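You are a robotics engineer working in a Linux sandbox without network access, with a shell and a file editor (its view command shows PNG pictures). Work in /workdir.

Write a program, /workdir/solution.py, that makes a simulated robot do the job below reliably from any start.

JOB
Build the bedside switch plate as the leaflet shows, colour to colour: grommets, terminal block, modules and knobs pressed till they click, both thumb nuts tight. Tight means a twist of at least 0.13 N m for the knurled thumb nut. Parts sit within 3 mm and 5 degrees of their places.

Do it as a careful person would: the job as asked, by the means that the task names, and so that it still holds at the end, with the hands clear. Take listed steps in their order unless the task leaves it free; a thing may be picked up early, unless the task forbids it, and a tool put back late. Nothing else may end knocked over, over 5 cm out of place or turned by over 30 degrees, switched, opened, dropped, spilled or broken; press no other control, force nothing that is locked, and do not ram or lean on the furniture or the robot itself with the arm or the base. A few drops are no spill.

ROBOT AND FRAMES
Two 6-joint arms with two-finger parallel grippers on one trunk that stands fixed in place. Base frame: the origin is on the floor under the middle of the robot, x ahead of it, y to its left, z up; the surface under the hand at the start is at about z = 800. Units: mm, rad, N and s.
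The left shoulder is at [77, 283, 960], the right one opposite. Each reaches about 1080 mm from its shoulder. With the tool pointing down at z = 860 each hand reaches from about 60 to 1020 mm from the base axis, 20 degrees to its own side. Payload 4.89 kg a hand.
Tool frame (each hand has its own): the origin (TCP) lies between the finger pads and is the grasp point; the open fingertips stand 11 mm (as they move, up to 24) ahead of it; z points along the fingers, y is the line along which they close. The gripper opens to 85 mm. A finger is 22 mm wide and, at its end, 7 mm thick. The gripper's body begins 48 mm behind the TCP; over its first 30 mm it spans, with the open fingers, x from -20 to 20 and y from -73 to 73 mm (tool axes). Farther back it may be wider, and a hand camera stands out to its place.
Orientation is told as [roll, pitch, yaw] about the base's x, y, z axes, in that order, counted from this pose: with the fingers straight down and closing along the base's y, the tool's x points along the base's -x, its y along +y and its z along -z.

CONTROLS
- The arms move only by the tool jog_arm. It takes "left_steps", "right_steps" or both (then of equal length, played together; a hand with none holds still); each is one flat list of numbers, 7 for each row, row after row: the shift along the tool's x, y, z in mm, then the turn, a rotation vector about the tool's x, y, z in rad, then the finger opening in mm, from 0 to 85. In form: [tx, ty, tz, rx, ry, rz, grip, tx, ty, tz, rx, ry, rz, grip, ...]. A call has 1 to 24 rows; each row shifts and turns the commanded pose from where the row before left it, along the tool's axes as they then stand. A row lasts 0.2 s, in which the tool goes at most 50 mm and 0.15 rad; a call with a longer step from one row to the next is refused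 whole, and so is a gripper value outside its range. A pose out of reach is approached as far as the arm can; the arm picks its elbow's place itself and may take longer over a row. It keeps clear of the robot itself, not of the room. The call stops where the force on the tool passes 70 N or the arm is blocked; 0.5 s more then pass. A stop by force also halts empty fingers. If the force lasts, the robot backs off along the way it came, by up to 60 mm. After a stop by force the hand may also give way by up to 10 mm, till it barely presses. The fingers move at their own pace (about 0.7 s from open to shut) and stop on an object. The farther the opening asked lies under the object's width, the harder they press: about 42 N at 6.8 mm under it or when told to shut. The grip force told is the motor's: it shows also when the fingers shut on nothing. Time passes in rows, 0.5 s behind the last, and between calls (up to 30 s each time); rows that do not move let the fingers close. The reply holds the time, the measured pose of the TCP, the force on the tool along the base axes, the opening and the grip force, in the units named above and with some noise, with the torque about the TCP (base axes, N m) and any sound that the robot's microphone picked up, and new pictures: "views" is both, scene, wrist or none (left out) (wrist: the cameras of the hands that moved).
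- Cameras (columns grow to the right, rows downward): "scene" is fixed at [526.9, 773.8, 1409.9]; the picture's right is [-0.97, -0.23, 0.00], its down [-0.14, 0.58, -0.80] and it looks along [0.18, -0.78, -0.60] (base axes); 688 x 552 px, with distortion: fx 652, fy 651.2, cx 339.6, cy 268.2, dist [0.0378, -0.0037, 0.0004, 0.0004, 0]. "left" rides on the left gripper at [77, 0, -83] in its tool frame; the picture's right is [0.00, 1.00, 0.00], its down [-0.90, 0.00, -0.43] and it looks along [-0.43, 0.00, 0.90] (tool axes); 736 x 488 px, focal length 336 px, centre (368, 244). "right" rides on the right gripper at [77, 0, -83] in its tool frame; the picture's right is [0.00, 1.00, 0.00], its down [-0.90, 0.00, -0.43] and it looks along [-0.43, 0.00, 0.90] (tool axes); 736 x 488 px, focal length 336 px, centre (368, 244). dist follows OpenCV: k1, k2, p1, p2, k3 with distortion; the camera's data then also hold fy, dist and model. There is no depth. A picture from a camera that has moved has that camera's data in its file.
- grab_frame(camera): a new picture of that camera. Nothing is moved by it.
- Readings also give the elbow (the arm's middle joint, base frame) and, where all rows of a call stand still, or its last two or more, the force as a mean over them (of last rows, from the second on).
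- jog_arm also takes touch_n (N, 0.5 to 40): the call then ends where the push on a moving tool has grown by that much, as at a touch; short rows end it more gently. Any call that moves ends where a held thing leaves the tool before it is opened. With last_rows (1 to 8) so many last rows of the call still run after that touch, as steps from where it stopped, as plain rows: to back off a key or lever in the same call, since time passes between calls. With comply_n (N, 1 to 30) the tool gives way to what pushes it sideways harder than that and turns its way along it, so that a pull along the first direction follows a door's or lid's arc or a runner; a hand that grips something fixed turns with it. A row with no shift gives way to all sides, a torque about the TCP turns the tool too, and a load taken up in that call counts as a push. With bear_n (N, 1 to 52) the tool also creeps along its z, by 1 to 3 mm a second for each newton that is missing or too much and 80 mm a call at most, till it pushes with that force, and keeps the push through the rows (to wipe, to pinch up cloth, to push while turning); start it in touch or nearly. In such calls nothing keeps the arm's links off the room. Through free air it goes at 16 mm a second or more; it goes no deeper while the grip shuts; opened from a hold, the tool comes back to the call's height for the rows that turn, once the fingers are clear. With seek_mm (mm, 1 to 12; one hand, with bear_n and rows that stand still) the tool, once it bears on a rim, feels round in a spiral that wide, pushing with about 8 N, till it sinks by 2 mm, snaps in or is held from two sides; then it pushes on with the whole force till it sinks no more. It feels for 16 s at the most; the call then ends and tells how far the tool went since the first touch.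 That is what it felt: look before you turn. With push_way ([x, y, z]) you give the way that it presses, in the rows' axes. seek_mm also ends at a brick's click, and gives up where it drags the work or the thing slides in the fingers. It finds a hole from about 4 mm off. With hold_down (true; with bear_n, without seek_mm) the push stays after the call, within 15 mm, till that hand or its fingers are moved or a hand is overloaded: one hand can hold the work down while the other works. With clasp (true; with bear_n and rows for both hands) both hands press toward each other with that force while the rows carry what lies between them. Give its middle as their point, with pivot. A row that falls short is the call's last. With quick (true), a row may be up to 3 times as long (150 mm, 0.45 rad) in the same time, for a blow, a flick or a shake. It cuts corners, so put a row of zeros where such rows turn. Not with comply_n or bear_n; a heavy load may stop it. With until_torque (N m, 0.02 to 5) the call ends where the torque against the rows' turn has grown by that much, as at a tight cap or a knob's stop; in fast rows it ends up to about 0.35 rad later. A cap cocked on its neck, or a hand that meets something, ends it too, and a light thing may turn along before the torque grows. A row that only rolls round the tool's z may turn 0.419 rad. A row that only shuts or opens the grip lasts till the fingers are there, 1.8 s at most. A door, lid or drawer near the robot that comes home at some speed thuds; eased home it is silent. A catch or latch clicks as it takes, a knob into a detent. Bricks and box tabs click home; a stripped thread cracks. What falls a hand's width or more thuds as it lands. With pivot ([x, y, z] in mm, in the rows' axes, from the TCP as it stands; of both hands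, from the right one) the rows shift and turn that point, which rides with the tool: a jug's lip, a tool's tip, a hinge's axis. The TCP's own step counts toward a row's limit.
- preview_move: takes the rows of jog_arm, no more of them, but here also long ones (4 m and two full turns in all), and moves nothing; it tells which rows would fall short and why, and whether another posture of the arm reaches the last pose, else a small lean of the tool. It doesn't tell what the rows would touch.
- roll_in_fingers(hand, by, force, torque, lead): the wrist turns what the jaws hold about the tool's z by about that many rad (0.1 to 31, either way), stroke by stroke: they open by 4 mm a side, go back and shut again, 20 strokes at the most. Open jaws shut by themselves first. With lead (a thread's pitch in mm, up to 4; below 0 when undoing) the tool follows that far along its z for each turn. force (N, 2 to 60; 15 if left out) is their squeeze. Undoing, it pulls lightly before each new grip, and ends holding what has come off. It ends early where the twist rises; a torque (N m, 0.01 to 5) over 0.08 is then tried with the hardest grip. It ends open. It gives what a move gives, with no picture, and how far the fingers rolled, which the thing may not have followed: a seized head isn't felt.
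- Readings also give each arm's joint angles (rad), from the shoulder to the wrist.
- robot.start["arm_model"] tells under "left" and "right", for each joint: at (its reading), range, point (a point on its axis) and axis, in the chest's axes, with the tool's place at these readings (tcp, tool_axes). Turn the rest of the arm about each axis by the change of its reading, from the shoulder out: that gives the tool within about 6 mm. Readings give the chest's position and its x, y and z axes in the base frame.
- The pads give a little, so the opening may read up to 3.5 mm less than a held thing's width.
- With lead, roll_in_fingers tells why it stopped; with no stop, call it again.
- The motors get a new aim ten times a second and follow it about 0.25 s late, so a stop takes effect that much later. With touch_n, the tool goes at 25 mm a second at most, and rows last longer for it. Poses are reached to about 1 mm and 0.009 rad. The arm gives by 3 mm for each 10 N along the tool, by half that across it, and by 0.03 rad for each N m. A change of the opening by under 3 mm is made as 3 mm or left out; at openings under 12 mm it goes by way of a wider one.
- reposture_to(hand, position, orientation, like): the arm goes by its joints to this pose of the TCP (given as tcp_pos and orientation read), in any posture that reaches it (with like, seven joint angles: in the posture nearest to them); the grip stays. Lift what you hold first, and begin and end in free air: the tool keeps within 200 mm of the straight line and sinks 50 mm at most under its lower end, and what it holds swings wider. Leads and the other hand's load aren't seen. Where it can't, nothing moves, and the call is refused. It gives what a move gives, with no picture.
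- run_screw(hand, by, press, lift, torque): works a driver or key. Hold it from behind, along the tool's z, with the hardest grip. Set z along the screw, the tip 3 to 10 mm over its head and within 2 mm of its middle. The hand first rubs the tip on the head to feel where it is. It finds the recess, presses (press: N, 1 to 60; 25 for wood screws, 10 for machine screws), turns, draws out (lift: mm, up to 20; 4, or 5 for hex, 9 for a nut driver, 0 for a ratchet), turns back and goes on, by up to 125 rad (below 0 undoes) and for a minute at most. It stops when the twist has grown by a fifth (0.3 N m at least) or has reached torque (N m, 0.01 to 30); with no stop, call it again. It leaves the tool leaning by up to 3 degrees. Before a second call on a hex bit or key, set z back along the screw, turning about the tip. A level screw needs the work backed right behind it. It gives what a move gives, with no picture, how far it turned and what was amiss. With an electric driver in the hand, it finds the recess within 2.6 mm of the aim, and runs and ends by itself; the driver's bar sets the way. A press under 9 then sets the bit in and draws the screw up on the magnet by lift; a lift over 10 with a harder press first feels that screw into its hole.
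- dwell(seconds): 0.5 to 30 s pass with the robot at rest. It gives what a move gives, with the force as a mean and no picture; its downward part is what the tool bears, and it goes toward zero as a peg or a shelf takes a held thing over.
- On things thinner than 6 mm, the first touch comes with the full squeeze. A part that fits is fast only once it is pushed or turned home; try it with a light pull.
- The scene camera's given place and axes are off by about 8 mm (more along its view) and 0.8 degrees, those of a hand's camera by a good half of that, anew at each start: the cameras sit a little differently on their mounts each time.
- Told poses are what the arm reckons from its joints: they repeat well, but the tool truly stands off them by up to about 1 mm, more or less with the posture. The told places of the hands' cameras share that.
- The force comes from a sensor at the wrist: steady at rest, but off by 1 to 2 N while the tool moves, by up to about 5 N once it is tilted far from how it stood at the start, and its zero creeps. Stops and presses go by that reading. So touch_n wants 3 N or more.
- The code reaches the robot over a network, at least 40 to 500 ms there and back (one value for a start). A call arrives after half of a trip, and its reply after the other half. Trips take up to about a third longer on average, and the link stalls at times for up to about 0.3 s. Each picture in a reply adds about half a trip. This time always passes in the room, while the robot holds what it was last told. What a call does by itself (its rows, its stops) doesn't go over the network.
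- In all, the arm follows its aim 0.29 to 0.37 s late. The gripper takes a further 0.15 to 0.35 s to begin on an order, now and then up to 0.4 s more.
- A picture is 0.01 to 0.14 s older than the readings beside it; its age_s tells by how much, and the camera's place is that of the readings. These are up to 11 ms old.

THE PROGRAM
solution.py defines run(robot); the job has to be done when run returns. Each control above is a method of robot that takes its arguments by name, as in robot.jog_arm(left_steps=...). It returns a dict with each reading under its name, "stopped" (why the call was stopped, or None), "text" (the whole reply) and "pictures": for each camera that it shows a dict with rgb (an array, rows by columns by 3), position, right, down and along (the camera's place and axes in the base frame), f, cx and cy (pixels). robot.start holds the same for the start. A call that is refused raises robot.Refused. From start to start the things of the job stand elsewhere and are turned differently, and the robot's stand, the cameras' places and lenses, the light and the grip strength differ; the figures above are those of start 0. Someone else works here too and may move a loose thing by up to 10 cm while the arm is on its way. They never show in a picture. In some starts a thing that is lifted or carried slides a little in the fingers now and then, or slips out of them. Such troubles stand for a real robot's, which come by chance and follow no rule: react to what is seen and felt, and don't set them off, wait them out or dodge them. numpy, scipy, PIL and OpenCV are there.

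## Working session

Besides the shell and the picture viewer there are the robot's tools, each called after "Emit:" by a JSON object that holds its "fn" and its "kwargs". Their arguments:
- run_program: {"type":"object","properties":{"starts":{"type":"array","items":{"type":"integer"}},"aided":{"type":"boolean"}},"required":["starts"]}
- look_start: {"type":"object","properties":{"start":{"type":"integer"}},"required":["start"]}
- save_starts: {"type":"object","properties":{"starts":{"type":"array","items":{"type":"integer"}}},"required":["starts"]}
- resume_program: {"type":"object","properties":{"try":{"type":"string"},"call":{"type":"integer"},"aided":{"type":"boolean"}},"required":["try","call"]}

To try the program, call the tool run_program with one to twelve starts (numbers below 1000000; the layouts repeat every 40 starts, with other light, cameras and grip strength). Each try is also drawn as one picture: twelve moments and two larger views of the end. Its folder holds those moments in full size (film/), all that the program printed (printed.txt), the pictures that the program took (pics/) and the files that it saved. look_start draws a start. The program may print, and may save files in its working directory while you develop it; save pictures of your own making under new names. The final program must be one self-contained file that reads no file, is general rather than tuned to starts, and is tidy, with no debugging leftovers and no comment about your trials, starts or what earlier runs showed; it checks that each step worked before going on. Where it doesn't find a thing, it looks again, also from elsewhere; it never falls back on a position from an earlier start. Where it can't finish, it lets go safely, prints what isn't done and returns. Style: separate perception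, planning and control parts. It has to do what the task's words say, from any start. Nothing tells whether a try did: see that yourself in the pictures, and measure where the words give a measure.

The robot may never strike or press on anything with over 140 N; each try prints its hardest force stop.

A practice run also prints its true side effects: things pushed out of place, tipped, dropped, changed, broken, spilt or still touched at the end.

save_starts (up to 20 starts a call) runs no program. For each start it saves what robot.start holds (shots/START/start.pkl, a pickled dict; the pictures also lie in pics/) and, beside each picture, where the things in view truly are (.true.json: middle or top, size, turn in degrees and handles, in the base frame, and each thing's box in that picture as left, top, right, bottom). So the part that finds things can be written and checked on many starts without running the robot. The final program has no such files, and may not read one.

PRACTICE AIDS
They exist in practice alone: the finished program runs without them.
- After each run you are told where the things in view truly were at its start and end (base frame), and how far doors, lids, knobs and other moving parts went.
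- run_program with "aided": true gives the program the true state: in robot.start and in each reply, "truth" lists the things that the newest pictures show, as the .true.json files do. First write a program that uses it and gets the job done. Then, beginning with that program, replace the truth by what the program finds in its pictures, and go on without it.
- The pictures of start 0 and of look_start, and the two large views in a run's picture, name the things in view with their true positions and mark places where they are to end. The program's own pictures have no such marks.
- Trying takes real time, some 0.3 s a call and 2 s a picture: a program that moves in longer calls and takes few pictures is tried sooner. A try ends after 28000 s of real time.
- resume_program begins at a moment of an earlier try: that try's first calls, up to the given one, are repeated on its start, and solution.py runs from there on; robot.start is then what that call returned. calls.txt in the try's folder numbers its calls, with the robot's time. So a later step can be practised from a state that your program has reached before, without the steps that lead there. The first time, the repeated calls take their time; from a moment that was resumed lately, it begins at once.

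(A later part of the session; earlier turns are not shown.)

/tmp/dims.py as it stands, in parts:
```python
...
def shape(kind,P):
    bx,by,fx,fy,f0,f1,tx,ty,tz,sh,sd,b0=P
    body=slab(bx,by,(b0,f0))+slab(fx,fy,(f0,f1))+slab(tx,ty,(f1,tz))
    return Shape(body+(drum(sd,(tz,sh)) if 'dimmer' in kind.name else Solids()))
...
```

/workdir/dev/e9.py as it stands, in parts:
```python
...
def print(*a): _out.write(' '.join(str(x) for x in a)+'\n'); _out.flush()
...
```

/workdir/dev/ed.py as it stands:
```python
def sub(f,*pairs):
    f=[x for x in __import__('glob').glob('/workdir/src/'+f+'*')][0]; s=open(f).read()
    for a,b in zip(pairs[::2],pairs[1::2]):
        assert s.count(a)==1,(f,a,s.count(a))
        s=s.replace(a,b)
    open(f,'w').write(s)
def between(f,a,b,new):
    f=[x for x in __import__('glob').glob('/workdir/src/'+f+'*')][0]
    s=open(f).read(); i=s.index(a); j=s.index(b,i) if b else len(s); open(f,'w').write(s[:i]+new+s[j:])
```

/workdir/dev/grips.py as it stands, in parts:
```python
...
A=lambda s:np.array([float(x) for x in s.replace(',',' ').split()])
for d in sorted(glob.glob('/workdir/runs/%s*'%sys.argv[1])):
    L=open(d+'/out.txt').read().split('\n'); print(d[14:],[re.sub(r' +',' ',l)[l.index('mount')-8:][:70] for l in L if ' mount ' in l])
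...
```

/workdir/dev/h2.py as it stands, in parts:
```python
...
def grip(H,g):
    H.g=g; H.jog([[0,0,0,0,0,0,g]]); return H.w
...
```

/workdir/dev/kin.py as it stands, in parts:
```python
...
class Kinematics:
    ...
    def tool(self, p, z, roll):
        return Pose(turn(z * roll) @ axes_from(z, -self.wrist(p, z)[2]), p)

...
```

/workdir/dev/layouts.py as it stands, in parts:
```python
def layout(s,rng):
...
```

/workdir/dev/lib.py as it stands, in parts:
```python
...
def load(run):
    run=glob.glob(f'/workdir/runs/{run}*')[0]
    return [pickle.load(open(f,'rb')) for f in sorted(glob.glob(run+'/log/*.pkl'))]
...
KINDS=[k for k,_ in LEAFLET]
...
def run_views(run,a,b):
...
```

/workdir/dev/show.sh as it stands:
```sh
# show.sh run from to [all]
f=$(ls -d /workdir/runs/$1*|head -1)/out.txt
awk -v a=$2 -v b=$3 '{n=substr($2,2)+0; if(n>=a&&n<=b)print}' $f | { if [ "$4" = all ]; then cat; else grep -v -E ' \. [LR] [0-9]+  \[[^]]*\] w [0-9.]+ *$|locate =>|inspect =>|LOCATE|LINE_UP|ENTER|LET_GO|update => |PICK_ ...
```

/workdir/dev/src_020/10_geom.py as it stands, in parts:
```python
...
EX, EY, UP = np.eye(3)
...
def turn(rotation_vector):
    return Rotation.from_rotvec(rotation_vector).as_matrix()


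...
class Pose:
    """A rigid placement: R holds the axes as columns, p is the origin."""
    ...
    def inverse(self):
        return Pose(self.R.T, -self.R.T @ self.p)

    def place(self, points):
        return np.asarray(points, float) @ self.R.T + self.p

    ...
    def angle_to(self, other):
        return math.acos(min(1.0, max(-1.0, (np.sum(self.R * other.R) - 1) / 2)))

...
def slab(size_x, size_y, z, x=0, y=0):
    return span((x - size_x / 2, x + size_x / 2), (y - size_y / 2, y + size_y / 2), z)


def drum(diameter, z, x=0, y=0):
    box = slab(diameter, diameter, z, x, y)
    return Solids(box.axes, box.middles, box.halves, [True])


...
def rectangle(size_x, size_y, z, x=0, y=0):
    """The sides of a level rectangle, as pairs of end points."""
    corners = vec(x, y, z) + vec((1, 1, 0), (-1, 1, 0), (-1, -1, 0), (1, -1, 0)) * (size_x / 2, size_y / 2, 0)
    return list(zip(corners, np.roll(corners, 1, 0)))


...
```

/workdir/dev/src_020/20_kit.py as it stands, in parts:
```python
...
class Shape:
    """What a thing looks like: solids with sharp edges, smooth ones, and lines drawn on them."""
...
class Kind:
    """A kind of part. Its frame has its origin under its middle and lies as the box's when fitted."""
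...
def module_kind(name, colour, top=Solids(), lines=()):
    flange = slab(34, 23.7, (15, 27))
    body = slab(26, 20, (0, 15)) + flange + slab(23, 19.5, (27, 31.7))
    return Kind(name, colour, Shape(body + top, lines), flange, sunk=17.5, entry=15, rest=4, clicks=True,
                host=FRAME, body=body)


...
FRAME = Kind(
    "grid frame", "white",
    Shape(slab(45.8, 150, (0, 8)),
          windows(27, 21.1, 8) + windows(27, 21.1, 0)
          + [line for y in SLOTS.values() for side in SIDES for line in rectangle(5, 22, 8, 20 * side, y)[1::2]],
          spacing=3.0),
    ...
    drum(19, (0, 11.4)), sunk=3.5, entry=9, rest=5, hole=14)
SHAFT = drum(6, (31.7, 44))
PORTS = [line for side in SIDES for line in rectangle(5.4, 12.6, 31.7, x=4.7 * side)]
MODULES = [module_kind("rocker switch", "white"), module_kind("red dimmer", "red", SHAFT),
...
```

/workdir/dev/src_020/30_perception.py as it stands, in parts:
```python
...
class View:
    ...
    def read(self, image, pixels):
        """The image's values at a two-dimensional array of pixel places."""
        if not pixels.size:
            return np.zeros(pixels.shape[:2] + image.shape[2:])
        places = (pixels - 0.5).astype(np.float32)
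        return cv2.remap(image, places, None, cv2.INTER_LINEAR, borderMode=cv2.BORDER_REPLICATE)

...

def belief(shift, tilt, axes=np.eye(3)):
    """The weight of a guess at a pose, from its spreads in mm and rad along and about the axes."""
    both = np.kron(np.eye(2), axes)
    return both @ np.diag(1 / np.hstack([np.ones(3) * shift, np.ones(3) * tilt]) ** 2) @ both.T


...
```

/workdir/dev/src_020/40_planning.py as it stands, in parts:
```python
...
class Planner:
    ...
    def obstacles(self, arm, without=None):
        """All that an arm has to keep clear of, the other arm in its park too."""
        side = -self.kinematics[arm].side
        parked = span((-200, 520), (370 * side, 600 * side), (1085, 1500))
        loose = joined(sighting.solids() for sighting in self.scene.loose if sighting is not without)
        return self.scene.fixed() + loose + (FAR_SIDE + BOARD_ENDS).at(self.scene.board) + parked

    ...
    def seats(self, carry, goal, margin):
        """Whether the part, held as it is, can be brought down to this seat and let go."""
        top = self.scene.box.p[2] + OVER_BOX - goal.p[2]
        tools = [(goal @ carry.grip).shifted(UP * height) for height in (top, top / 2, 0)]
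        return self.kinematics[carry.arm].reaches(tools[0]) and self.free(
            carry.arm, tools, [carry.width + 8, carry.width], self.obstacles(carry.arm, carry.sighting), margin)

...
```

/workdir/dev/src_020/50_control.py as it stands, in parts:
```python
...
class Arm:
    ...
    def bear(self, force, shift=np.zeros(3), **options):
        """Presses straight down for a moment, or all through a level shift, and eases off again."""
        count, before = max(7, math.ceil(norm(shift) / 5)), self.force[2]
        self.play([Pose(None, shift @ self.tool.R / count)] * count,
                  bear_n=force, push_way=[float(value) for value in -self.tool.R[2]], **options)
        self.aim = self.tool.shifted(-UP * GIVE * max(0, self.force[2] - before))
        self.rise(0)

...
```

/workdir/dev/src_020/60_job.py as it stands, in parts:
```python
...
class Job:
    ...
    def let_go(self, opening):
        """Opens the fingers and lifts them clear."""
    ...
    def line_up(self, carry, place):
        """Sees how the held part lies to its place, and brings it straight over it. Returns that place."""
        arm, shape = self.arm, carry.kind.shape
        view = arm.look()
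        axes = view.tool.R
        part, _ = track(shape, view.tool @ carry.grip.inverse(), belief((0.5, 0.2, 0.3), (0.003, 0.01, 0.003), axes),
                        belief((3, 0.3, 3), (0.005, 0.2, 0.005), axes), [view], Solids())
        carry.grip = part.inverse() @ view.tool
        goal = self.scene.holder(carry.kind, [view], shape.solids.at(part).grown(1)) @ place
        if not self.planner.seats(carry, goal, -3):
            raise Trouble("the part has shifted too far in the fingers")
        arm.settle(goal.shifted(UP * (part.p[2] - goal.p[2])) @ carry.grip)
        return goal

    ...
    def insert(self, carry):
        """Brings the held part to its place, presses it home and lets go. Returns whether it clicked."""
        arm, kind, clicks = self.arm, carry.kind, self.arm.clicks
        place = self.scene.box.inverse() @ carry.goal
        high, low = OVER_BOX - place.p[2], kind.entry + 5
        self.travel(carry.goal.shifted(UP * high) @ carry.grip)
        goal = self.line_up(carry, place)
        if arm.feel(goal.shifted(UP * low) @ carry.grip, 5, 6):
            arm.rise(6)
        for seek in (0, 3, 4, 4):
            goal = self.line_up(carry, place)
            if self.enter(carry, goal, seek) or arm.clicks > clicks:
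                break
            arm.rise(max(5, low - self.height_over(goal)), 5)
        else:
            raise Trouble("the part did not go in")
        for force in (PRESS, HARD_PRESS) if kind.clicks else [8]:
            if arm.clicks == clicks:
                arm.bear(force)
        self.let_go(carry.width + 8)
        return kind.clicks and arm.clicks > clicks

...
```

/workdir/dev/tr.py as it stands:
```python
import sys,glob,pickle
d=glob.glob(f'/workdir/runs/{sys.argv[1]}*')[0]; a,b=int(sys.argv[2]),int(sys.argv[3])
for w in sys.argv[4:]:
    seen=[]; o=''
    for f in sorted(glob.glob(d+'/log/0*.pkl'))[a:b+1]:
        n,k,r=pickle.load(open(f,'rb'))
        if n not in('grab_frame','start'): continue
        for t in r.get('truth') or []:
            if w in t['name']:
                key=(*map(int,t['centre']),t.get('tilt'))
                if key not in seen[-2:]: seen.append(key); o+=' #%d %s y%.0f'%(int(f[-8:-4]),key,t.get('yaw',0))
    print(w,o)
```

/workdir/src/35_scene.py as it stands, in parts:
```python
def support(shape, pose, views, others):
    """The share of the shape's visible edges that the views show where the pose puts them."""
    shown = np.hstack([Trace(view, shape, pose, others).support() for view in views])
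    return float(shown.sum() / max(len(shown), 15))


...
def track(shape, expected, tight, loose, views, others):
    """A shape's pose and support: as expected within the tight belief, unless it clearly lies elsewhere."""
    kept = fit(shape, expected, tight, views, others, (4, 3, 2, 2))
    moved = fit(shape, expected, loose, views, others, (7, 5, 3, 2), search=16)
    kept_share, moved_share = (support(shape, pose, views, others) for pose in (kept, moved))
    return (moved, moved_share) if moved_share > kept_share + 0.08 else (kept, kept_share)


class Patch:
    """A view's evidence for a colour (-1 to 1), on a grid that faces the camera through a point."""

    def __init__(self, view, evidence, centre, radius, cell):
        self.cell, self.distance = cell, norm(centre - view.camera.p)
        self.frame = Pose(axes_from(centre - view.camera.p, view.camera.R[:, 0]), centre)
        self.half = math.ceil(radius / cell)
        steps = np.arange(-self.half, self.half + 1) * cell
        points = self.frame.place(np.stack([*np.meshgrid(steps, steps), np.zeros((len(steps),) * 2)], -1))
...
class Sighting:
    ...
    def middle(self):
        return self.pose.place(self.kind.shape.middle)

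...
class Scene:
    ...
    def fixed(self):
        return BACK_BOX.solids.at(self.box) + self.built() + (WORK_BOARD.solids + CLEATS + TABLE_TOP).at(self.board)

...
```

View /workdir/pics/m.png

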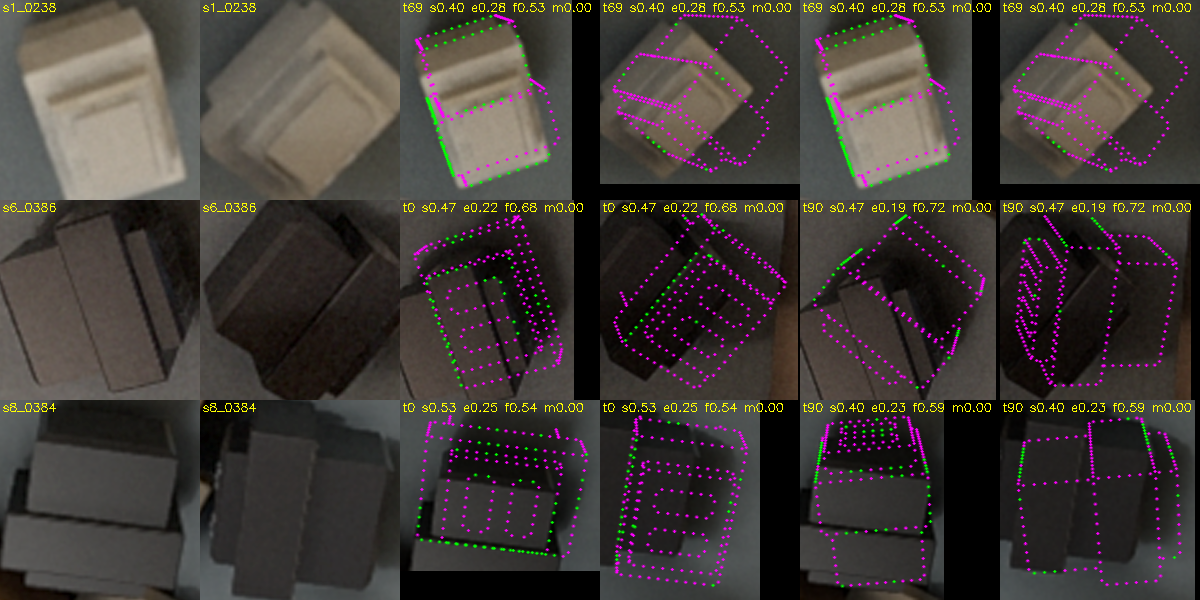

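```bash
cd /workdir && bash dev/show.sh 020_start8 70 88 all | cut -c1-170; python3 dev/tr.py 020_start8 60 170 'back box' | cut -c1-150; grep -h "grip P" runs/020_start*/out.txt | grep -v "851.0\], 0)" | sed -E 's/ +/ /g' | cut -c1-200
```

```text
 173.2 #70 . R 4 {'touch_n': 12} [628.0, 184.6, 856.2] w 18.9 
 173.2 #70 INSERT Carry(right grommet lean 0 w 19/35 -> [698. 80. 833.] lean 0 final grip [ 0. -0.2 30.7])
 174.5 #71 . R 2 [628.3, 184.3, 894.1] w 18.9 
 177.4 #72 . R 10 [699.2, 79.6, 935.8] w 18.9 
 177.4 #72 LINE_UP Carry(right grommet lean 0 w 19/35 -> [698. 80. 833.] lean 0 final grip [ 0. -0.2 30.7]) P[ 0. 40. 0.] r[0.1 0.1 0. ]
 177.4 #73 track => (P[698.5 81.2 904.8] r[0. 0.1 0.6], 0.51) (0.0s)
 177.4 #73 track => (P[699.9 40.3 833.6] r[-0.2 0.1 0.8], 0.83) (0.1s)
 179.1 #74 . R 1 {'touch_n': 6} [699.7, 79.3, 935.4] w 18.9 
 179.1 #74 line_up => P[699.3 80.3 833.5] r[-0. 0.1 0.8] 
 179.1 #74 grip P[-0.8 -0.3 30.8] r[ 127.1 -127.1 -0.3] box P[699.9 40.3 833.4] r[-0.1 -0.1 0.8] [([700.0, 40.0, 851.0], 0)]
 182.6 #75 . R 13 {'touch_n': 6} [699.2, 79.6, 873.7] w 18.9 
 182.6 #75 LINE_UP Carry(right grommet lean 0 w 19/35 -> [698. 80. 833.] lean 0 final grip [-0.3 -0.9 30.8]) P[ 0. 40. 0.] r[0.1 0.1 0. ]
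 182.6 #76 track => (P[698.8 80.9 843.1] r[-0.1 0.1 1. ], 0.46) (0.0s)
 182.6 #76 track => (P[700. 40.5 834. ] r[-0.2 0.1 0.8], 0.66) (0.1s)
 184.2 #77 . R 1 {'touch_n': 6} [699.2, 79.6, 873.9] w 18.9 
 185.4 #78 . R 1 {'touch_n': 6} [699.2, 79.6, 873.9] w 18.9 
 186.5 #79 . R 1 {'touch_n': 6} [700.3, 78.7, 873.8] w 18.9 
 186.5 #79 line_up => P[699.5 80.5 833.8] r[-0. 0.1 0.8] 
 186.5 #79 grip P[-0.8 -0.4 30.9] r[ 127.1 -127.1 -0.4] box P[700. 40.5 833.4] r[-0.1 -0.1 0.8] [([700.0, 40.0, 851.0], 0)]
 186.5 #79 ENTER Carry(right grommet lean 0 w 19/35 -> [698. 80. 833.] lean 0 final grip [-0.4 -1. 30.9]) P[699.5 80.5 833.8] r[-0. 0.1 0.8] 0
 188.5 #80 . R 6 {'touch_n': 4.5} [700.0, 78.9, 865.8] w 18.9 | stopped in row 6 (right hand): TOUCH; the commanded pose now lies on the row's line, as far along as t
 188.5 #80 enter => True 
 190.8 #81 . R 7 {'bear_n': 32} [700.2, 79.7, 862.0] w 18.9 F [-4.7 -2.7 30.8] HEARD snap 
 191.9 #82 . R 1 [699.8, 79.3, 862.1] w 18.9 
 191.9 #82 LET_GO 27.00
 193.5 #83 . R 1 [699.9, 79.3, 862.3] w 26.7 
 195.2 #84 . R 4 [699.6, 79.0, 928.3] w 27.6 
 195.2 #84 insert => True 
 195.2 #84 fit_part => True 
 195.2 #84 STEP grommet True
 195.2 #84 FIT_PART grommet [ 0. -40. 0.]
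 195.2 #84 LOCATE grommet [ 0. -40. 0.]
 195.2 #84 plan => Carry(right grommet lean 0 w 19/35 -> [701. 1. 833.] lean 0 final grip [ 0. 0. 31.5]) (0.1s)
 195.2 #84 INSPECT grommet [600. -24. 821.] sc 0.83 e 0.38 f 0.88 tilt 0 ( 0) d [-1. -1.1 0.6] 
 197.7 #85 . R 4 [601.1, -19.0, 916.1] w 85.2 
 198.8 #86 . R 1 [601.0, -18.9, 901.8] w 85.2 
 200.3 #88 . R 1 [601.3, -18.7, 915.6] w 85.2 
back box  #61 (700, 40, 851, 0) y-90 #87 (700, 40, 855, 2) y-90 #147 (700, 39, 851, 0) y-90
 281.5 #124 grip P[-0.3 -0.1 29.8] r[-180. 0. -0.6] box P[800.4 87.8 834. ] r[-0.1 -0.2 -0.4] [([800.0, 90.0, 855.0], 2)]
 288.5 #129 grip P[-0.2 -0.1 29.7] r[-180. 0.1 -0.9] box P[800.6 88.8 834. ] r[-0.1 -0.2 -0.5] [([800.0, 90.0, 855.0], 2)]
 328.6 #150 grip P[-0.5 0. 23.2] r[ 127.5 -126.8 -0.4] box P[800.7 87.9 834. ] r[-0.1 -0.2 -0.2] [([801.0, 90.0, 855.0], 2)]
 331.5 #153 grip P[-0.5 0. 23.2] r[ 127.6 -126.8 -0.4] box P[802.5 86.8 834. ] r[-0.1 -0.2 -0.1] [([801.0, 90.0, 855.0], 2)]
 341.8 #161 grip P[-0.4 -0. 23.2] r[ 126.6 -125.8 -2.6] box P[801.1 88.8 834. ] r[-0.1 -0.2 -0.5] [([801.0, 90.0, 855.0], 2)]
 498.3 #238 grip P[ 0.2 0. 40.6] r[ 126.9 -126.8 -0.9] box P[800.6 88.5 834. ] r[-0.1 -0.2 -0.5] [([801.0, 90.0, 855.0], 2)]
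 504.3 #243 grip P[-0.4 0. 40.3] r[-127.3 127.2 -0.2] box P[800.8 88.7 834. ] r[-0.1 -0.2 -0.5] [([801.0, 90.0, 855.0], 2)]
 623.0 #305 grip P[-0.9 -0.1 40.9] r[127.1 127. 0.6] box P[800.7 88.5 834. ] r[-0.1 -0.2 -0.5] [([801.0, 90.0, 855.0], 2)]
 627.0 #308 grip P[-0.9 -0.1 41. ] r[127.1 127. 0.8] box P[801. 88.6 834. ] r[-0.1 -0.2 -0.5] [([801.0, 90.0, 855.0], 2)]
 760.9 #374 grip P[-2.5 -0.2 41.1] r[-122.9 123. -8.8] box P[802. 89.9 833.2] r[-0.1 -0.2 0. ] [([801.0, 90.0, 855.0], 2)]
 764.6 #377 grip P[-2.7 -0.2 41.3] r[-122.7 122.9 -9. ] box P[801.8 89.7 833.2] r[-0.1 -0.2 0. ] [([801.0, 90.0, 855.0], 2)]
 221.2 #101 grip P[-0.5 -0.4 31.7] r[ 35.1 -176.4 -0. ] box P[698.6 40.9 833.4] r[-0.1 -0.1 1. ] [([700.0, 40.0, 855.0], 2)]
 285.4 #137 grip P[-0.2 -0.3 28.5] r[180. -0.1 0.9] box P[700.4 40.5 834.2] r[-0.1 -0.1 0.7] [([700.0, 40.0, 855.0], 2)]
 290.4 #140 grip P[-0.2 -0.5 28.4] r[-180. 0.1 -1.3] box P[700.2 40.1 834.2] r[-0.1 -0.1 0.7] [([700.0, 40.0, 855.0], 2)]
 334.2 #157 grip P[ 0.2 0. 29. ] r[ -0. 179.5 -0. ] box P[850.2 139.3 833.5] r[ 0.1 -0.1 -0.8] [([850.0, 140.0, 855.0], 2)]
 341.2 #162 grip P[ 0.2 0.1 29. ] r[ -0.1 179. -0. ] box P[850.5 139.7 833.5] r[ 0.1 -0.1 -0.9] [([850.0, 140.0, 855.0], 2)]
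```

```bash
cd /workdir && for s in 1 5 6 8 9 14; do echo s$s; python3 dev/tr.py 020_start$s 60 200 'back box' | cut -c1-150; grep -E -B1 -A2 "LET_GO (27|38).00" runs/020_start$s/out.txt | head -14 | grep -v "^--\|LET_GO" | sed -E 's/ +/ /g' | cut -c1-100 | paste - - -; done; cat > /tmp/v.py <<'E'
exec(open('/workdir/dev/lib.py').read())
L=load('020_start8')
for i in range(79,85):
    n,k,r=L[i]; print(i,r['right_orientation'],r['right_wrist_force'],r['right_torque'],r['right_gripper_width'],r['right_grasp_force'],r.get('heard'))
sc,V=run_views('020_start8',76,76); cv2.imwrite('/workdir/pics/m.png',V[0].rgb[...,::-1])
E
python3 /tmp/v.py
```

```text
s1
back box  #64 (850, 40, 851, 0) y-90 #118 (851, 41, 851, 0) y-90
 192.8 #83 . L 1 [850.1, 81.0, 861.9] w 18.3 F [ 1.4 -3.4 3.7] 	 194.7 #84 . L 1 [850.1, 81.0, 862.1] w 26.7 	 196.4 #85 . L 4 [850.4, 82.3, 926.2] w 27.3 
 343.7 #154 . R 1 [849.9, 4.4, 864.6] w 18.3 F [-1.9 -0.2 4.5] 	 345.1 #155 . R 1 [849.9, 4.6, 863.5] w 26.7 F [-1. 0.2 2.4] 	 346.8 #156 . R 4 [850.7, 4.5, 924.4] w 27.3 
 392.0 #180 . L 1 [850.6, 40.2, 862.4] w 30.0 	 393.5 #181 . L 1 [850.6, 40.0, 861.2] w 38.4 	 395.1 #182 . L 4 [851.4, 39.8, 925.3] w 38.7 
s5
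back box  #61 (750, -10, 851, 0) y-90 #86 (750, -9, 851, 0) y-90 #110 (749, -10, 851, 0) y-90
 171.6 #82 . R 1 [750.6, 29.4, 861.8] w 18.7 F [ 0.1 -0.7 2.7] 	 172.9 #83 . R 1 [749.9, 29.0, 861.5] w 26.9 F [-0.2 -1.2 2.3] 	 174.5 #84 . R 4 [749.9, 29.1, 927.6] w 27.6 
 206.6 #106 . R 1 [749.8, -48.7, 861.9] w 18.7 	 207.9 #107 . R 1 [749.1, -48.3, 861.8] w 26.9 	 209.5 #108 . R 4 [748.9, -47.8, 927.8] w 27.6 
 244.7 #129 . R 1 [751.0, -10.0, 860.6] w 30.0 	 246.0 #130 . R 1 [751.0, -10.0, 860.7] w 37.7 	 247.5 #131 . R 4 [751.2, -10.2, 927.9] w 37.9 
s6
back box  #65 (800, 90, 851, 0) y-90 #88 (800, 91, 851, 0) y-90 #111 (800, 90, 855, 2) y-90 #136 (801, 90, 855, 2) y-90
 210.8 #84 . L 1 [800.1, 128.8, 861.8] w 18.4 	 212.3 #85 . L 1 [800.1, 128.8, 862.0] w 26.4 	 214.0 #86 . L 4 [800.3, 129.5, 928.9] w 27.2 
 250.9 #107 . L 1 [800.3, 50.1, 862.0] w 18.4 	 252.4 #108 . L 1 [800.4, 50.0, 862.3] w 26.4 	 254.0 #109 . L 4 [800.5, 50.1, 928.9] w 27.2 
 294.1 #132 . L 1 [801.6, 89.5, 866.1] w 30.0 F [-1.6 0.6 4.1] 	 296.0 #133 . L 1 [801.0, 90.3, 864.7] w 37.2 	 297.6 #134 . L 4 [801.3, 90.9, 927.2] w 38.0 
s8
back box  #61 (700, 40, 851, 0) y-90 #87 (700, 40, 855, 2) y-90 #147 (700, 39, 851, 0) y-90
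 191.9 #82 . R 1 [699.8, 79.3, 862.1] w 18.9 	 193.5 #83 . R 1 [699.9, 79.3, 862.3] w 26.7 	 195.2 #84 . R 4 [699.6, 79.0, 928.3] w 27.6 
 296.0 #143 . L 1 [701.6, 39.4, 865.2] w 30.0 	 297.5 #144 . L 1 [701.6, 39.4, 866.3] w 38.1 	 299.2 #145 . L 4 [701.6, 39.6, 929.4] w 38.1 
 973.1 #495 . L 1 [700.5, 108.0, 915.3] w 18.9 	 974.6 #496 . L 1 [700.5, 107.9, 915.3] w 27.6 	 975.9 #497 . L 2 [700.5, 108.0, 939.7] w 27.6 
s9
back box  #62 (850, 140, 851, 0) y-90 #118 (850, 141, 851, 0) y-90 #144 (850, 140, 855, 2) y-90
 264.9 #114 . L 1 [850.5, 179.3, 862.7] w 18.4 F [0.2 0.4 3.5] 	 266.4 #115 . L 1 [850.4, 179.3, 862.4] w 26.8 F [0.5 0.7 3.3] 	 268.1 #116 . L 4 [850.1, 179.5, 927.1] w 27.2 
 306.6 #140 . L 1 [850.3, 100.1, 862.7] w 18.4 F [0.3 0.7 3.2] 	 308.1 #141 . L 1 [850.2, 100.1, 862.3] w 26.8 	 309.8 #142 . L 4 [850.4, 100.3, 927.1] w 27.2 
 349.9 #167 . L 1 [851.9, 140.5, 861.8] w 30.0 F [ 2.1 -1.3 2.4] 	 351.4 #168 . L 1 [850.4, 140.9, 861.3] w 37.6 	 353.1 #169 . L 4 [851.0, 141.6, 925.7] w 38.0 
s14
back box  #63 (800, 40, 851, 0) y-90 #117 (800, 41, 851, 0) y-90 #129 (801, 41, 851, 0) y-90 #156 (801, 39, 851, 0) y-90
 251.7 #112 . L 2 [799.6, 78.5, 862.5] w 18.8 F [1. 0. 5.] 	 253.7 #113 . L 1 [799.5, 78.5, 862.7] w 26.7 	 255.4 #114 . L 4 [799.7, 78.7, 925.7] w 27.6 
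 321.8 #152 . L 1 [800.3, -2.3, 862.7] w 18.8 F [0.1 0. 3.6] 	 323.1 #153 . L 1 [800.2, -2.4, 862.3] w 26.5 	 324.9 #154 . L 4 [800.6, -2.6, 925.8] w 27.6 
 367.0 #179 . L 1 [802.2, 37.7, 862.0] w 30.0 F [-0.2 0.1 3.4] 	 368.5 #180 . L 1 [802.1, 37.8, 861.3] w 37.7 	 370.3 #181 . L 4 [802.5, 38.9, 925.1] w 37.9 
79 [0.002, -0.005, 1.588] [-0.2, -0.1, -0.4] [0.02, -0.05, -0.02] 18.9 37.1 None
80 [0.002, -0.005, 1.588] [0.0, -0.1, 0.5] [0.06, -0.03, 0.01] 18.9 36.5 None
81 [-0.004, -0.011, 1.579] [-4.7, -2.7, 30.8] [0.01, 0.18, 0.04] 18.9 36.7 snap
82 [0.0, -0.006, 1.581] [-0.5, 0.8, 0.0] [0.14, -0.21, 0.03] 18.9 37.2 None
83 [0.0, -0.006, 1.581] [-0.4, -0.5, 0.1] [0.1, -0.06, 0.01] 26.7 0.1 None
84 [0.0, -0.006, 1.581] [0.3, -0.6, -1.0] [0.09, 0.03, -0.02] 27.6 0.1 None
```

View /workdir/pics/m.png

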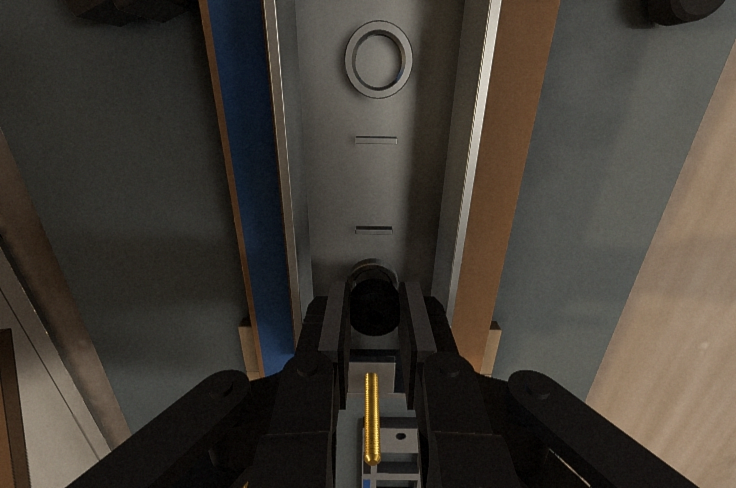

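```bash
cd /workdir && export OMP_NUM_THREADS=1 && python3 - <<'E'
exec(open('/workdir/dev/ed.py').read())
sub('20','''    flange = slab(34, 23.7, (15, 27))
    body = slab(26, 20, (0, 15)) + flange + slab(23, 19.5, (27, 31.7))
    return Kind(name, colour, Shape(body + top, lines), flange, sunk=17.5, entry=15, rest=4, clicks=True,
                host=FRAME, body=body)''','''    body = slab(26, 19.2, (0, 15.2)) + slab(33.8, 23.7, (15.2, 26.8)) + slab(22.8, 18.6, (26.8, 31.4))
    return Kind(name, colour, Shape(body + top, lines), slab(34, 24, (15, 27)), sunk=17.5, entry=15, rest=4,
                clicks=True, host=FRAME, body=body)''')
sub('20','SHAFT = drum(6, (31.7, 44))','SHAFT = drum(5.7, (31.4, 43.2))')
sub('20','rectangle(5.4, 12.6, 31.7, x=4.7 * side)','rectangle(5.4, 12.6, 31.4, x=4.7 * side)')
sub('30','''def belief(shift, tilt, axes=np.eye(3)):
    """The weight of a guess at a pose, from its spreads in mm and rad along and about the axes."""
    both = np.kron(np.eye(2), axes)
''','''def belief(shift, tilt, axes=np.eye(3), pivot=np.zeros(3)):
    """The weight of a guess at a pose, from its spreads in mm and rad along and about the axes.

    The spreads hold for the pivot, which is given from the shape's middle.
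    """
    both = np.kron(np.eye(2), axes)
    both[3:, :3] = np.cross(pivot, axes.T).T
''')
sub('35','''class Patch:''','''def in_hand(shape, expected, view, others):
    """A held part's pose: as it was taken, unless it has clearly sunk or swung between the fingers."""
    axes, pivot = view.tool.R, view.tool.place(UP * 15) - expected.place(shape.middle)
    return track(shape, expected, belief((0.5, 0.2, 0.08), (0.002, 0.004, 0.002), axes, pivot),
                 belief((0.08, 0.2, 3), (0.002, 0.002 * shape.radius, 0.002), axes, pivot), [view], others)[0]


class Patch:''')
E
cat > dev/hand.py <<'E'
exec(open('/workdir/dev/lib.py').read())
import re
A=lambda s:np.array([float(x) for x in s.replace(',',' ').split()])
for d in sorted(glob.glob('/workdir/runs/%s*'%sys.argv[1])):
    L=open(d+'/out.txt').read().split('\n'); o=''
    for j,l in enumerate(L):
        m=re.search(r'#(\d+)\s+INSERT Carry\((\w+) ([a-z ]+) lean (\d+).*lean (\d+).*grip \[([^]]*)\]',l)
        if m:
            print(o); kind=[k for k in KINDS if k.name==m[3]][0]; g=A(m[6]); o='%s #%s %-10s l%s'%(d[23:],m[1],m[3][:10],m[5]); grip=None
        m=re.search(r'#(\d+)\s+LINE_UP.* P\[([^]]*)\] r\[([^]]*)\]',l)
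        if m:
            n=int(m[1])+1; sc,V=run_views(d[14:],n,n); v=V[0]
            if grip is None:
                R=sc.box.R@turn(np.radians(A(m[3]))); grip=Pose(R.T@v.tool.R,g); first=grip
            part=in_hand(kind.shape,v.tool@grip.inverse(),v,sc.fixed()); grip=part.inverse()@v.tool
            e=part.place(kind.shape.middle*(1,1,0))-(v.tool@first.inverse()).place(kind.shape.middle*(1,1,0))
            o+=' | %4.1f %4.1f %4.1f r%2.0f e%.2f'%(*(e@v.tool.R),math.degrees(grip.angle_to(first)),support(kind.shape,part,[v],sc.fixed()))
    print(o)
E
python3 dev/hand.py 020
```

```text
1 #73 grommet    l0 | -1.1 -0.1 -0.0 r 0 e0.40 | -0.8 -0.2  0.0 r 0 e0.39
1 #143 grommet    l7 | -0.3 -0.0  0.0 r 0 e0.47 | -0.1 -0.2  0.0 r 0 e0.38
1 #169 terminal b l0 | -0.7 -0.0 -0.0 r 0 e0.70 | -0.7 -0.0 -0.0 r 0 e0.70
1 #194 grid frame l0 | -0.2  0.0 -0.1 r 0 e0.62 | -0.2  0.0 -0.1 r 0 e0.62
1 #244 rocker swi l7 | -1.0 -0.1 -0.0 r 0 e0.54 | -0.9 -0.1 -0.0 r 0 e0.55
1 #311 red dimmer l0 |  0.1 -0.1  0.0 r 0 e0.50 | -0.2 -0.1  0.0 r 0 e0.49
1 #371 blue dimme l7 | -1.2  0.0 -0.0 r 0 e0.47 | -1.2  0.0 -0.0 r 0 e0.46
1 #413 charger    l7 |  1.4 -0.0 -0.8 r 3 e0.51 |  1.2  0.0 -0.8 r 3 e0.40
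1 #437 faceplate  l0 | -0.0  0.1 -0.6 r 1 e0.69 |  0.1  0.2 -0.9 r 1 e0.76 |  0.2  0.1 -1.2 r 1 e0.77
1 #499 thumb nut  l0 | -0.9 -0.1 -0.0 r 0 e0.34 | -1.0 -0.1 -0.0 r 0 e0.62
1 #541 thumb nut  l0 | -0.5  0.1 -0.0 r 0 e0.33 | -0.5  0.1 -0.0 r 0 e0.47
1 #660 red knob   l8 | -0.6 -0.1 -0.0 r 0 e0.40 | -0.6 -0.2 -0.0 r 0 e0.53
1 #684 blue knob  l7 | -0.4 -0.1  0.0 r 0 e0.64 | -0.5 -0.1  0.0 r 0 e0.62

14 #100 grommet    l0 | -0.1  0.0  0.0 r 0 e0.53 |  0.1  0.1  0.0 r 0 e0.49
14 #140 grommet    l0 |  0.0  0.1  0.0 r 0 e0.52 |  0.3  0.1  0.0 r 0 e0.42
14 #165 terminal b l0 | -0.3  0.1  3.2 r 1 e0.63 | -0.3  0.1  3.2 r 1 e0.76
14 #193 grid frame l0 |  0.1  0.1 -0.1 r 0 e0.69 |  0.2  0.1 -0.2 r 0 e0.72
14 #248 rocker swi l4 | -0.1  0.0  0.0 r 0 e0.41 | -0.3  0.0  0.0 r 0 e0.41
14 #291 red dimmer l0 | -1.0 -0.1  0.0 r 0 e0.44 | -0.8 -0.1  0.0 r 0 e0.47 | -0.6 -0.1  0.1 r 0 e0.45
14 #364 blue dimme l0 | -1.0  0.0  0.0 r 0 e0.39 | -0.9 -0.2  0.0 r 0 e0.42 | -0.8 -0.3  0.1 r 0 e0.41
14 #452 charger    l0 | -0.7 -0.1  0.0 r 0 e0.40 | -0.5  0.0  0.0 r 0 e0.42 | -0.5 -0.0  0.0 r 1 e0.41
14 #485 faceplate  l0 |  0.2  0.1  0.0 r 0 e0.77 |  0.3  0.1 -0.1 r 0 e0.81
14 #514 thumb nut  l0 |  0.1  0.0  0.0 r 0 e0.53 |  0.1  0.0  0.0 r 0 e0.60
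14 #609 thumb nut  l0 | -0.7  0.1 -0.0 r 0 e0.23 | -0.8  0.1 -0.0 r 0 e0.33
14 #650 red knob   l0 | -0.1 -0.1  0.0 r 0 e0.54 | -0.1 -0.1  0.0 r 0 e0.57
14 #714 blue knob  l0 | -0.6 -0.1  0.0 r 0 e0.56 | -0.7 -0.2  0.0 r 0 e0.59

5 #72 grommet    l0 | -0.1  0.0  0.0 r 0 e0.57 | -0.1 -0.0  0.0 r 0 e0.61
5 #95 grommet    l0 | -0.1 -0.0  0.0 r 0 e0.55 |  0.1 -0.0  0.0 r 0 e0.54
5 #119 terminal b l0 | -0.1 -0.1  0.0 r 0 e0.77 | -0.1 -0.1  0.0 r 0 e0.79
5 #143 grid frame l0 | -0.2  0.2 -0.3 r 0 e0.63 | -0.1  0.2 -0.5 r 0 e0.68
5 #210 rocker swi l0 | -0.1  0.0 -0.0 r 0 e0.57 |  0.0  0.0 -0.0 r 0 e0.66
5 #253 red dimmer l0 |  0.1  0.0  0.0 r 0 e0.57 |  0.2  0.0  0.0 r 0 e0.56
5 #317 blue dimme l0 | -0.3  0.0  0.0 r 0 e0.57 | -0.4  0.0  0.0 r 0 e0.58
5 #377 charger    l0 | -0.1  0.1  0.0 r 0 e0.56 | -0.1  0.1  0.0 r 0 e0.54
5 #403 faceplate  l0 |  1.0 -0.1  2.1 r 2 e0.69 |  1.1 -0.2  2.3 r 3 e0.75
5 #432 thumb nut  l0 | -0.8 -0.1 -0.0 r 0 e0.37 | -1.2  0.0 -0.0 r 0 e0.51
5 #477 thumb nut  l0 | -0.1  0.0 -0.0 r 0 e0.58 | -0.1 -0.0 -0.0 r 0 e0.53
5 #518 red knob   l0 |  0.0 -0.0  0.0 r 0 e0.53 |  0.0 -0.1  0.0 r 0 e0.54
5 #543 blue knob  l0 |  0.4  0.0  0.0 r 0 e0.58 |  0.4  0.1  0.0 r 0 e0.59

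6 #74 grommet    l0 |  0.2 -0.0  0.0 r 0 e0.65 |  0.3 -0.1  0.0 r 0 e0.66
6 #97 grommet    l0 | -0.6  0.1 -0.0 r 0 e0.66 | -0.6  0.1  0.0 r 0 e0.60
6 #120 terminal b l0 |  0.6 -0.1  0.0 r 0 e0.75 |  0.7 -0.1  0.0 r 0 e0.79
6 #146 grid frame l0 | -0.3 -0.1 -0.2 r 0 e0.72 | -0.2 -0.1 -0.3 r 0 e0.73 | -0.1 -0.1 -0.3 r 2 e0.70
6 #234 rocker swi l0 | -0.2 -0.0 -0.0 r 0 e0.56 | -0.3  0.1 -0.0 r 0 e0.67
6 #301 red dimmer l0 | -0.2 -0.0  0.0 r 0 e0.57 | -0.2 -0.0  0.0 r 0 e0.61
6 #368 blue dimme l7 | -0.1 -0.1 -0.0 r 0 e0.55 | -0.2 -0.1 -0.0 r 0 e0.58
6 #429 charger    l0 | -0.8 -0.3  0.0 r 0 e0.46 | -0.8 -0.4  0.0 r 0 e0.40 | -0.8 -0.5  0.1 r 0 e0.39
6 #466 faceplate  l8 | -0.9 -0.2 -0.3 r 0 e0.77 | -0.9 -0.3 -0.3 r 0 e0.79
6 #514 thumb nut  l0 |  0.0 -0.0 -0.0 r 0 e0.63 |  0.0 -0.0 -0.0 r 0 e0.69
6 #560 thumb nut  l0 |  0.5 -0.0  0.0 r 0 e0.52 |  0.5 -0.0 -0.0 r 0 e0.56
6 #603 red knob   l7 | -0.1 -0.2 -0.0 r 0 e0.65 | -0.1 -0.2 -0.0 r 0 e0.63
6 #667 blue knob  l0 | -0.1 -0.2  0.0 r 0 e0.60 | -0.1 -0.2  0.0 r 0 e0.57

8 #70 grommet    l0 | -0.7 -0.3  0.0 r 0 e0.50 | -0.7 -0.4  0.0 r 0 e0.46
8 #97 grommet    l0 | -0.5 -0.4  0.0 r 0 e0.46
8 #131 terminal b l0 | -1.0 -0.3 -0.0 r 0 e0.77 | -1.0 -0.5 -0.0 r 0 e0.77
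8 #157 grid frame l0 | -0.2 -0.3 -0.2 r 0 e0.70 | -0.2 -0.3 -0.3 r 0 e0.73
8 #206 rocker swi l0 | -0.5 -0.6 -0.0 r 0 e0.52 | -0.7 -0.7 -0.0 r 0 e0.58
8 #270 red dimmer l0 | -0.2 -0.5  0.0 r 0 e0.50 | -0.2 -0.6  0.0 r 0 e0.52
8 #335 blue dimme l0 | -0.7 -0.5  0.0 r 0 e0.45 | -0.7 -0.6  0.0 r 0 e0.50
8 #429 charger    l0 |  0.5 -0.5  0.0 r 0 e0.46 |  0.9 -0.5  0.1 r 0 e0.39
8 #454 faceplate  l7 |  0.3 -0.3 -0.6 r 0 e0.75 |  0.3 -0.3 -0.7 r 0 e0.79
8 #483 thumb nut  l0 |  0.5 -0.2  0.0 r 0 e0.52 |  0.5 -0.4  0.0 r 0 e0.65
8 #569 thumb nut  l0 | -0.4 -0.3 -0.0 r 0 e0.57 | -0.4 -0.4 -0.0 r 0 e0.59
8 #611 red knob   l0 | -0.4 -0.3 -0.0 r 0 e0.50 | -0.4 -0.3 -0.0 r 0 e0.46
8 #636 blue knob  l0 | -0.2 -0.3 -0.0 r 0 e0.58 | -0.2 -0.4  0.0 r 0 e0.55

9 #104 grommet    l0 | -0.7  0.1  0.0 r 0 e0.45 | -0.5  0.2  0.0 r 0 e0.41
9 #128 grommet    l0 | -0.6  0.1  0.0 r 0 e0.50 | -0.5  0.1  0.0 r 0 e0.39
9 #153 terminal b l0 | -0.4  0.0 -0.0 r 0 e0.71 | -0.3  0.1  0.0 r 0 e0.73
9 #182 grid frame l0 |  0.2  0.1 -0.3 r 1 e0.69 |  0.3  0.1 -0.4 r 1 e0.72
9 #251 rocker swi l0 | -0.7  0.1 -0.0 r 0 e0.51 | -0.7  0.2 -0.0 r 0 e0.60
9 #332 red dimmer l0 | -0.7  0.2  0.0 r 0 e0.53 | -0.6  0.3 -0.0 r 0 e0.51
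9 #395 blue dimme l0 | -0.6  0.1  0.0 r 0 e0.48 | -0.5  0.2  0.0 r 0 e0.48
9 #501 charger    l0 | -0.1  0.3  0.0 r 0 e0.42 | -0.1  0.4  0.0 r 0 e0.38 | -0.0  0.5  0.1 r 0 e0.39
9 #536 faceplate  l7 |  0.2  0.1 -0.0 r 1 e0.69 |  0.2  0.1 -0.1 r 1 e0.74
9 #568 thumb nut  l0 | -0.5  0.0 -0.0 r 0 e0.36 | -0.7  0.1 -0.0 r 0 e0.55
9 #691 thumb nut  l0 | -0.5  0.0 -0.0 r 0 e0.54 | -0.5  0.1 -0.0 r 0 e0.57
9 #736 red knob   l7 | -0.3  0.1 -0.0 r 0 e0.51 | -0.3  0.0 -0.0 r 0 e0.51
9 #761 blue knob  l0 | -0.4  0.1 -0.0 r 0 e0.57 | -0.4  0.1 -0.0 r 0 e0.56
```

```bash
cd /workdir && export OMP_NUM_THREADS=1 && python3 - <<'E'
exec(open('/workdir/dev/ed.py').read())
between('60','''        axes = view.tool.R
''','''        carry.grip = part.inverse() @ view.tool''','''        part = in_hand(shape, view.tool @ carry.grip.inverse(), view, self.scene.fixed())
''')
sub('60','''                arm.bear(force)
        self.let_go(carry.width + 8)''','''                arm.bear(force)
        self.let_go(carry.width + 4)''')
sub('40','[carry.width + 8, carry.width], self.obstacles(carry.arm, carry.sighting), margin)','[carry.width + 5, carry.width], self.obstacles(carry.arm, carry.sighting), margin)')
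E
sed -n '/def line_up/,/return goal/p' src/60_job.py; cat dev/layouts.py; cat > /tmp/v.py <<'E'
exec(open('/workdir/dev/lib.py').read()); exec(open('/workdir/dev/layouts.py').read())
for s in range(40):
    sc=layout(s,np.random.default_rng(s))
    print(s,sc.box.p[:2],[(x.kind.name[:5],x.middle.round().tolist(),round(math.degrees(math.atan2(x.pose.R[1,0],x.pose.R[0,0])))) for x in sc.loose if x.kind.long])
E
python3 /tmp/v.py
```

```text
    def line_up(self, carry, place):
        """Sees how the held part lies to its place, and brings it straight over it. Returns that place."""
        arm, shape = self.arm, carry.kind.shape
        view = arm.look()
        part = in_hand(shape, view.tool @ carry.grip.inverse(), view, self.scene.fixed())
        carry.grip = part.inverse() @ view.tool
        goal = self.scene.holder(carry.kind, [view], shape.solids.at(part).grown(1)) @ place
        if not self.planner.seats(carry, goal, -3):
            raise Trouble("the part has shifted too far in the fingers")
        arm.settle(goal.shifted(UP * (part.p[2] - goal.p[2])) @ carry.grip)
        return goal
def layout(s,rng):
    th={}
    for c in ['scene','left','right']:
        for t in json.load(open(f'/workdir/shots/{s}/pics/000_{c}.true.json'))['things']:
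            th[(t['name'],tuple(t.get('centre',t.get('top',[]))))]=t
    T=list(th.values()); b=None
    for w,d in (('grid frame',(20,-225)),('press ram',(-225,320)),('gun switch',(0,610)),('chuck',(-87,-420)),('back box',(0,0))):
        for t in T:
            if w in t['name']: b=vec(t['centre'][0]+d[0],t['centre'][1]+d[1],833)
    sc=Scene(Pose(None,b))
    for kind in dict.fromkeys(k for k,_ in LEAFLET):
        for t in T:
            if NAMES[kind.name] not in t['name']: continue
            yaw=math.radians(t['yaw']); tilt=t['tilt']
            if tilt<30: R=turn(UP*(yaw+math.pi/2))
            elif tilt>150: R=turn(EX*math.pi)
            else: R=turn(UP*(yaw-math.pi/2))@turn(EX*math.pi/2)
            c=vec(*t['centre']); p=sc.settled(kind,Pose(R,c-R@kind.shape.middle))
            p=p.shifted(UP*max(0,(sc.fixed().top(p.place(kind.corners))-p.place(kind.corners)[:,2]).max()))
            sc.loose.append(Sighting(kind,p,1,1,1))
    return sc
0 [750.  90.] [('grid ', [730.0, 315.0, 816.0], 0), ('facep', [825.0, 315.0, 824.0], 0)]
1 [850.  40.] [('grid ', [830.0, 265.0, 816.0], 0), ('facep', [935.0, 277.0, 824.0], 10)]
2 [700.  40.] [('grid ', [680.0, 265.0, 816.0], 0), ('facep', [775.0, 265.0, 824.0], 0)]
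3 [750. -10.] [('grid ', [730.0, 215.0, 816.0], 0), ('facep', [828.0, 240.0, 824.0], -178)]
4 [850. -60.] [('grid ', [949.0, -42.0, 816.0], 3), ('facep', [891.0, 129.0, 824.0], 99)]
5 [750. -10.] [('grid ', [730.0, 215.0, 816.0], 0), ('facep', [823.0, 197.0, 824.0], 157)]
6 [800.  90.] [('grid ', [780.0, 315.0, 816.0], 0), ('facep', [894.0, 341.0, 824.0], 177)]
7 [800. -10.] [('grid ', [787.0, 186.0, 816.0], -171), ('facep', [875.0, 215.0, 824.0], 0)]
8 [700.  40.] [('grid ', [680.0, 265.0, 816.0], 0), ('facep', [791.0, 298.0, 824.0], -172)]
9 [850. 140.] [('grid ', [830.0, 365.0, 816.0], 0), ('facep', [925.0, 365.0, 824.0], 0)]
10 [800. 140.] [('grid ', [780.0, 365.0, 816.0], 0), ('facep', [875.0, 365.0, 824.0], 0)]
11 [750. -10.] [('grid ', [730.0, 215.0, 816.0], 0), ('facep', [825.0, 215.0, 824.0], 0)]
12 [800.  90.] [('grid ', [780.0, 315.0, 816.0], 0), ('facep', [875.0, 315.0, 824.0], 0)]
13 [850.  40.] [('grid ', [830.0, 265.0, 816.0], 0), ('facep', [925.0, 265.0, 824.0], 0)]
14 [800.  40.] [('grid ', [780.0, 265.0, 816.0], 0), ('facep', [875.0, 265.0, 824.0], 0)]
15 [900.  90.] [('grid ', [880.0, 315.0, 816.0], 0), ('facep', [1013.0, 120.0, 824.0], -174)]
16 [700. -10.] [('grid ', [680.0, 215.0, 816.0], 0), ('facep', [775.0, 215.0, 824.0], 0)]
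17 [700.  40.] [('grid ', [680.0, 265.0, 816.0], 0), ('facep', [775.0, 265.0, 824.0], 0)]
18 [850. -10.] [('grid ', [830.0, 215.0, 816.0], 0), ('facep', [925.0, 215.0, 824.0], 0)]
19 [700. 140.] [('grid ', [677.0, 335.0, 816.0], -6), ('facep', [817.0, 387.0, 824.0], -2)]
20 [800.  40.] [('grid ', [780.0, 265.0, 816.0], 0), ('facep', [875.0, 265.0, 824.0], 0)]
21 [750.  90.] [('grid ', [730.0, 315.0, 816.0], 0), ('facep', [825.0, 315.0, 824.0], 0)]
22 [850.  40.] [('grid ', [830.0, 265.0, 816.0], 0), ('facep', [925.0, 265.0, 824.0], 0)]
23 [750.  40.] [('grid ', [730.0, 265.0, 816.0], 0), ('facep', [825.0, 265.0, 824.0], 0)]
24 [750.  90.] [('grid ', [730.0, 315.0, 816.0], 0), ('facep', [821.0, 341.0, 824.0], -15)]
25 [800. -10.] [('grid ', [780.0, 215.0, 816.0], 0), ('facep', [910.0, 166.0, 824.0], 10)]
26 [800. 140.] [('grid ', [780.0, 365.0, 816.0], 0), ('facep', [875.0, 365.0, 824.0], 0)]
27 [800. -10.] [('grid ', [780.0, 215.0, 816.0], 0), ('facep', [875.0, 215.0, 824.0], 0)]
28 [700.  40.] [('grid ', [671.0, 261.0, 816.0], 171), ('facep', [789.0, 253.0, 824.0], 175)]
29 [700.  90.] [('grid ', [699.0, 287.0, 816.0], 2), ('facep', [775.0, 315.0, 824.0], 0)]
30 [750.  90.] [('grid ', [730.0, 315.0, 816.0], 0), ('facep', [825.0, 315.0, 824.0], 0)]
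31 [850. -60.] [('grid ', [960.0, -40.0, 816.0], -2), ('facep', [906.0, 185.0, 824.0], 128)]
32 [800.  90.] [('grid ', [780.0, 315.0, 816.0], 0), ('facep', [875.0, 315.0, 824.0], 0)]
33 [750.  90.] [('grid ', [730.0, 315.0, 816.0], 0), ('facep', [825.0, 315.0, 824.0], 0)]
34 [800. -10.] [('grid ', [780.0, 215.0, 816.0], 0), ('facep', [875.0, 215.0, 824.0], 0)]
35 [800.  40.] [('grid ', [780.0, 265.0, 816.0], 0), ('facep', [875.0, 265.0, 824.0], 0)]
36 [600. 140.] [('grid ', [580.0, 365.0, 816.0], 0), ('facep', [675.0, 365.0, 824.0], 0)]
37 [800.  90.] [('grid ', [780.0, 315.0, 816.0], 0), ('facep', [858.0, 344.0, 824.0], -7)]
38 [850.  40.] [('grid ', [830.0, 265.0, 816.0], 0), ('facep', [934.0, 253.0, 824.0], 27)]
39 [800. 140.] [('grid ', [780.0, 365.0, 816.0], 0), ('facep', [875.0, 365.0, 824.0], 0)]
```

Emit:
{"fn": "look_start", "kwargs": {"start": 15}}

```text
time: 0.0
left_tcp_pos: [511.9, 230.1, 1117.4]
left_orientation: [0.002, 0.0, 0.002]
left_wrist_force: [0.0, 0.0, 0.0]
left_torque: [0.0, 0.0, 0.0]
left_gripper_width: 85.1
left_grasp_force: 0.0
left_joint angles: [0.12, -0.047, 0.0, 1.682, 1.635, 1.573, 0.122]
left_elbow: [40.0, 415.1, 1385.1]
right_tcp_pos: [511.3, -229.9, 1084.7]
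right_orientation: [0.0, 0.0, 0.0]
right_wrist_force: [0.0, 0.0, 0.0]
right_torque: [0.0, 0.0, 0.0]
right_gripper_width: 85.1
right_grasp_force: 0.1
right_joint angles: [0.122, -0.04, 0.0, 1.759, 1.719, 1.571, 0.122]
right_elbow: [42.1, -415.0, 1385.1]
chest position: [0.1, -0.0, 959.8]
chest axes: [[1.0, -0.0002, 0.0], [0.0002, 1.0, 0.0], [0.0, 0.0, 1.0]]
pictures: runs/021_start15/pics/000_scene.png, runs/021_start15/pics/000_right.png, runs/021_start15/pics/000_left.png
```

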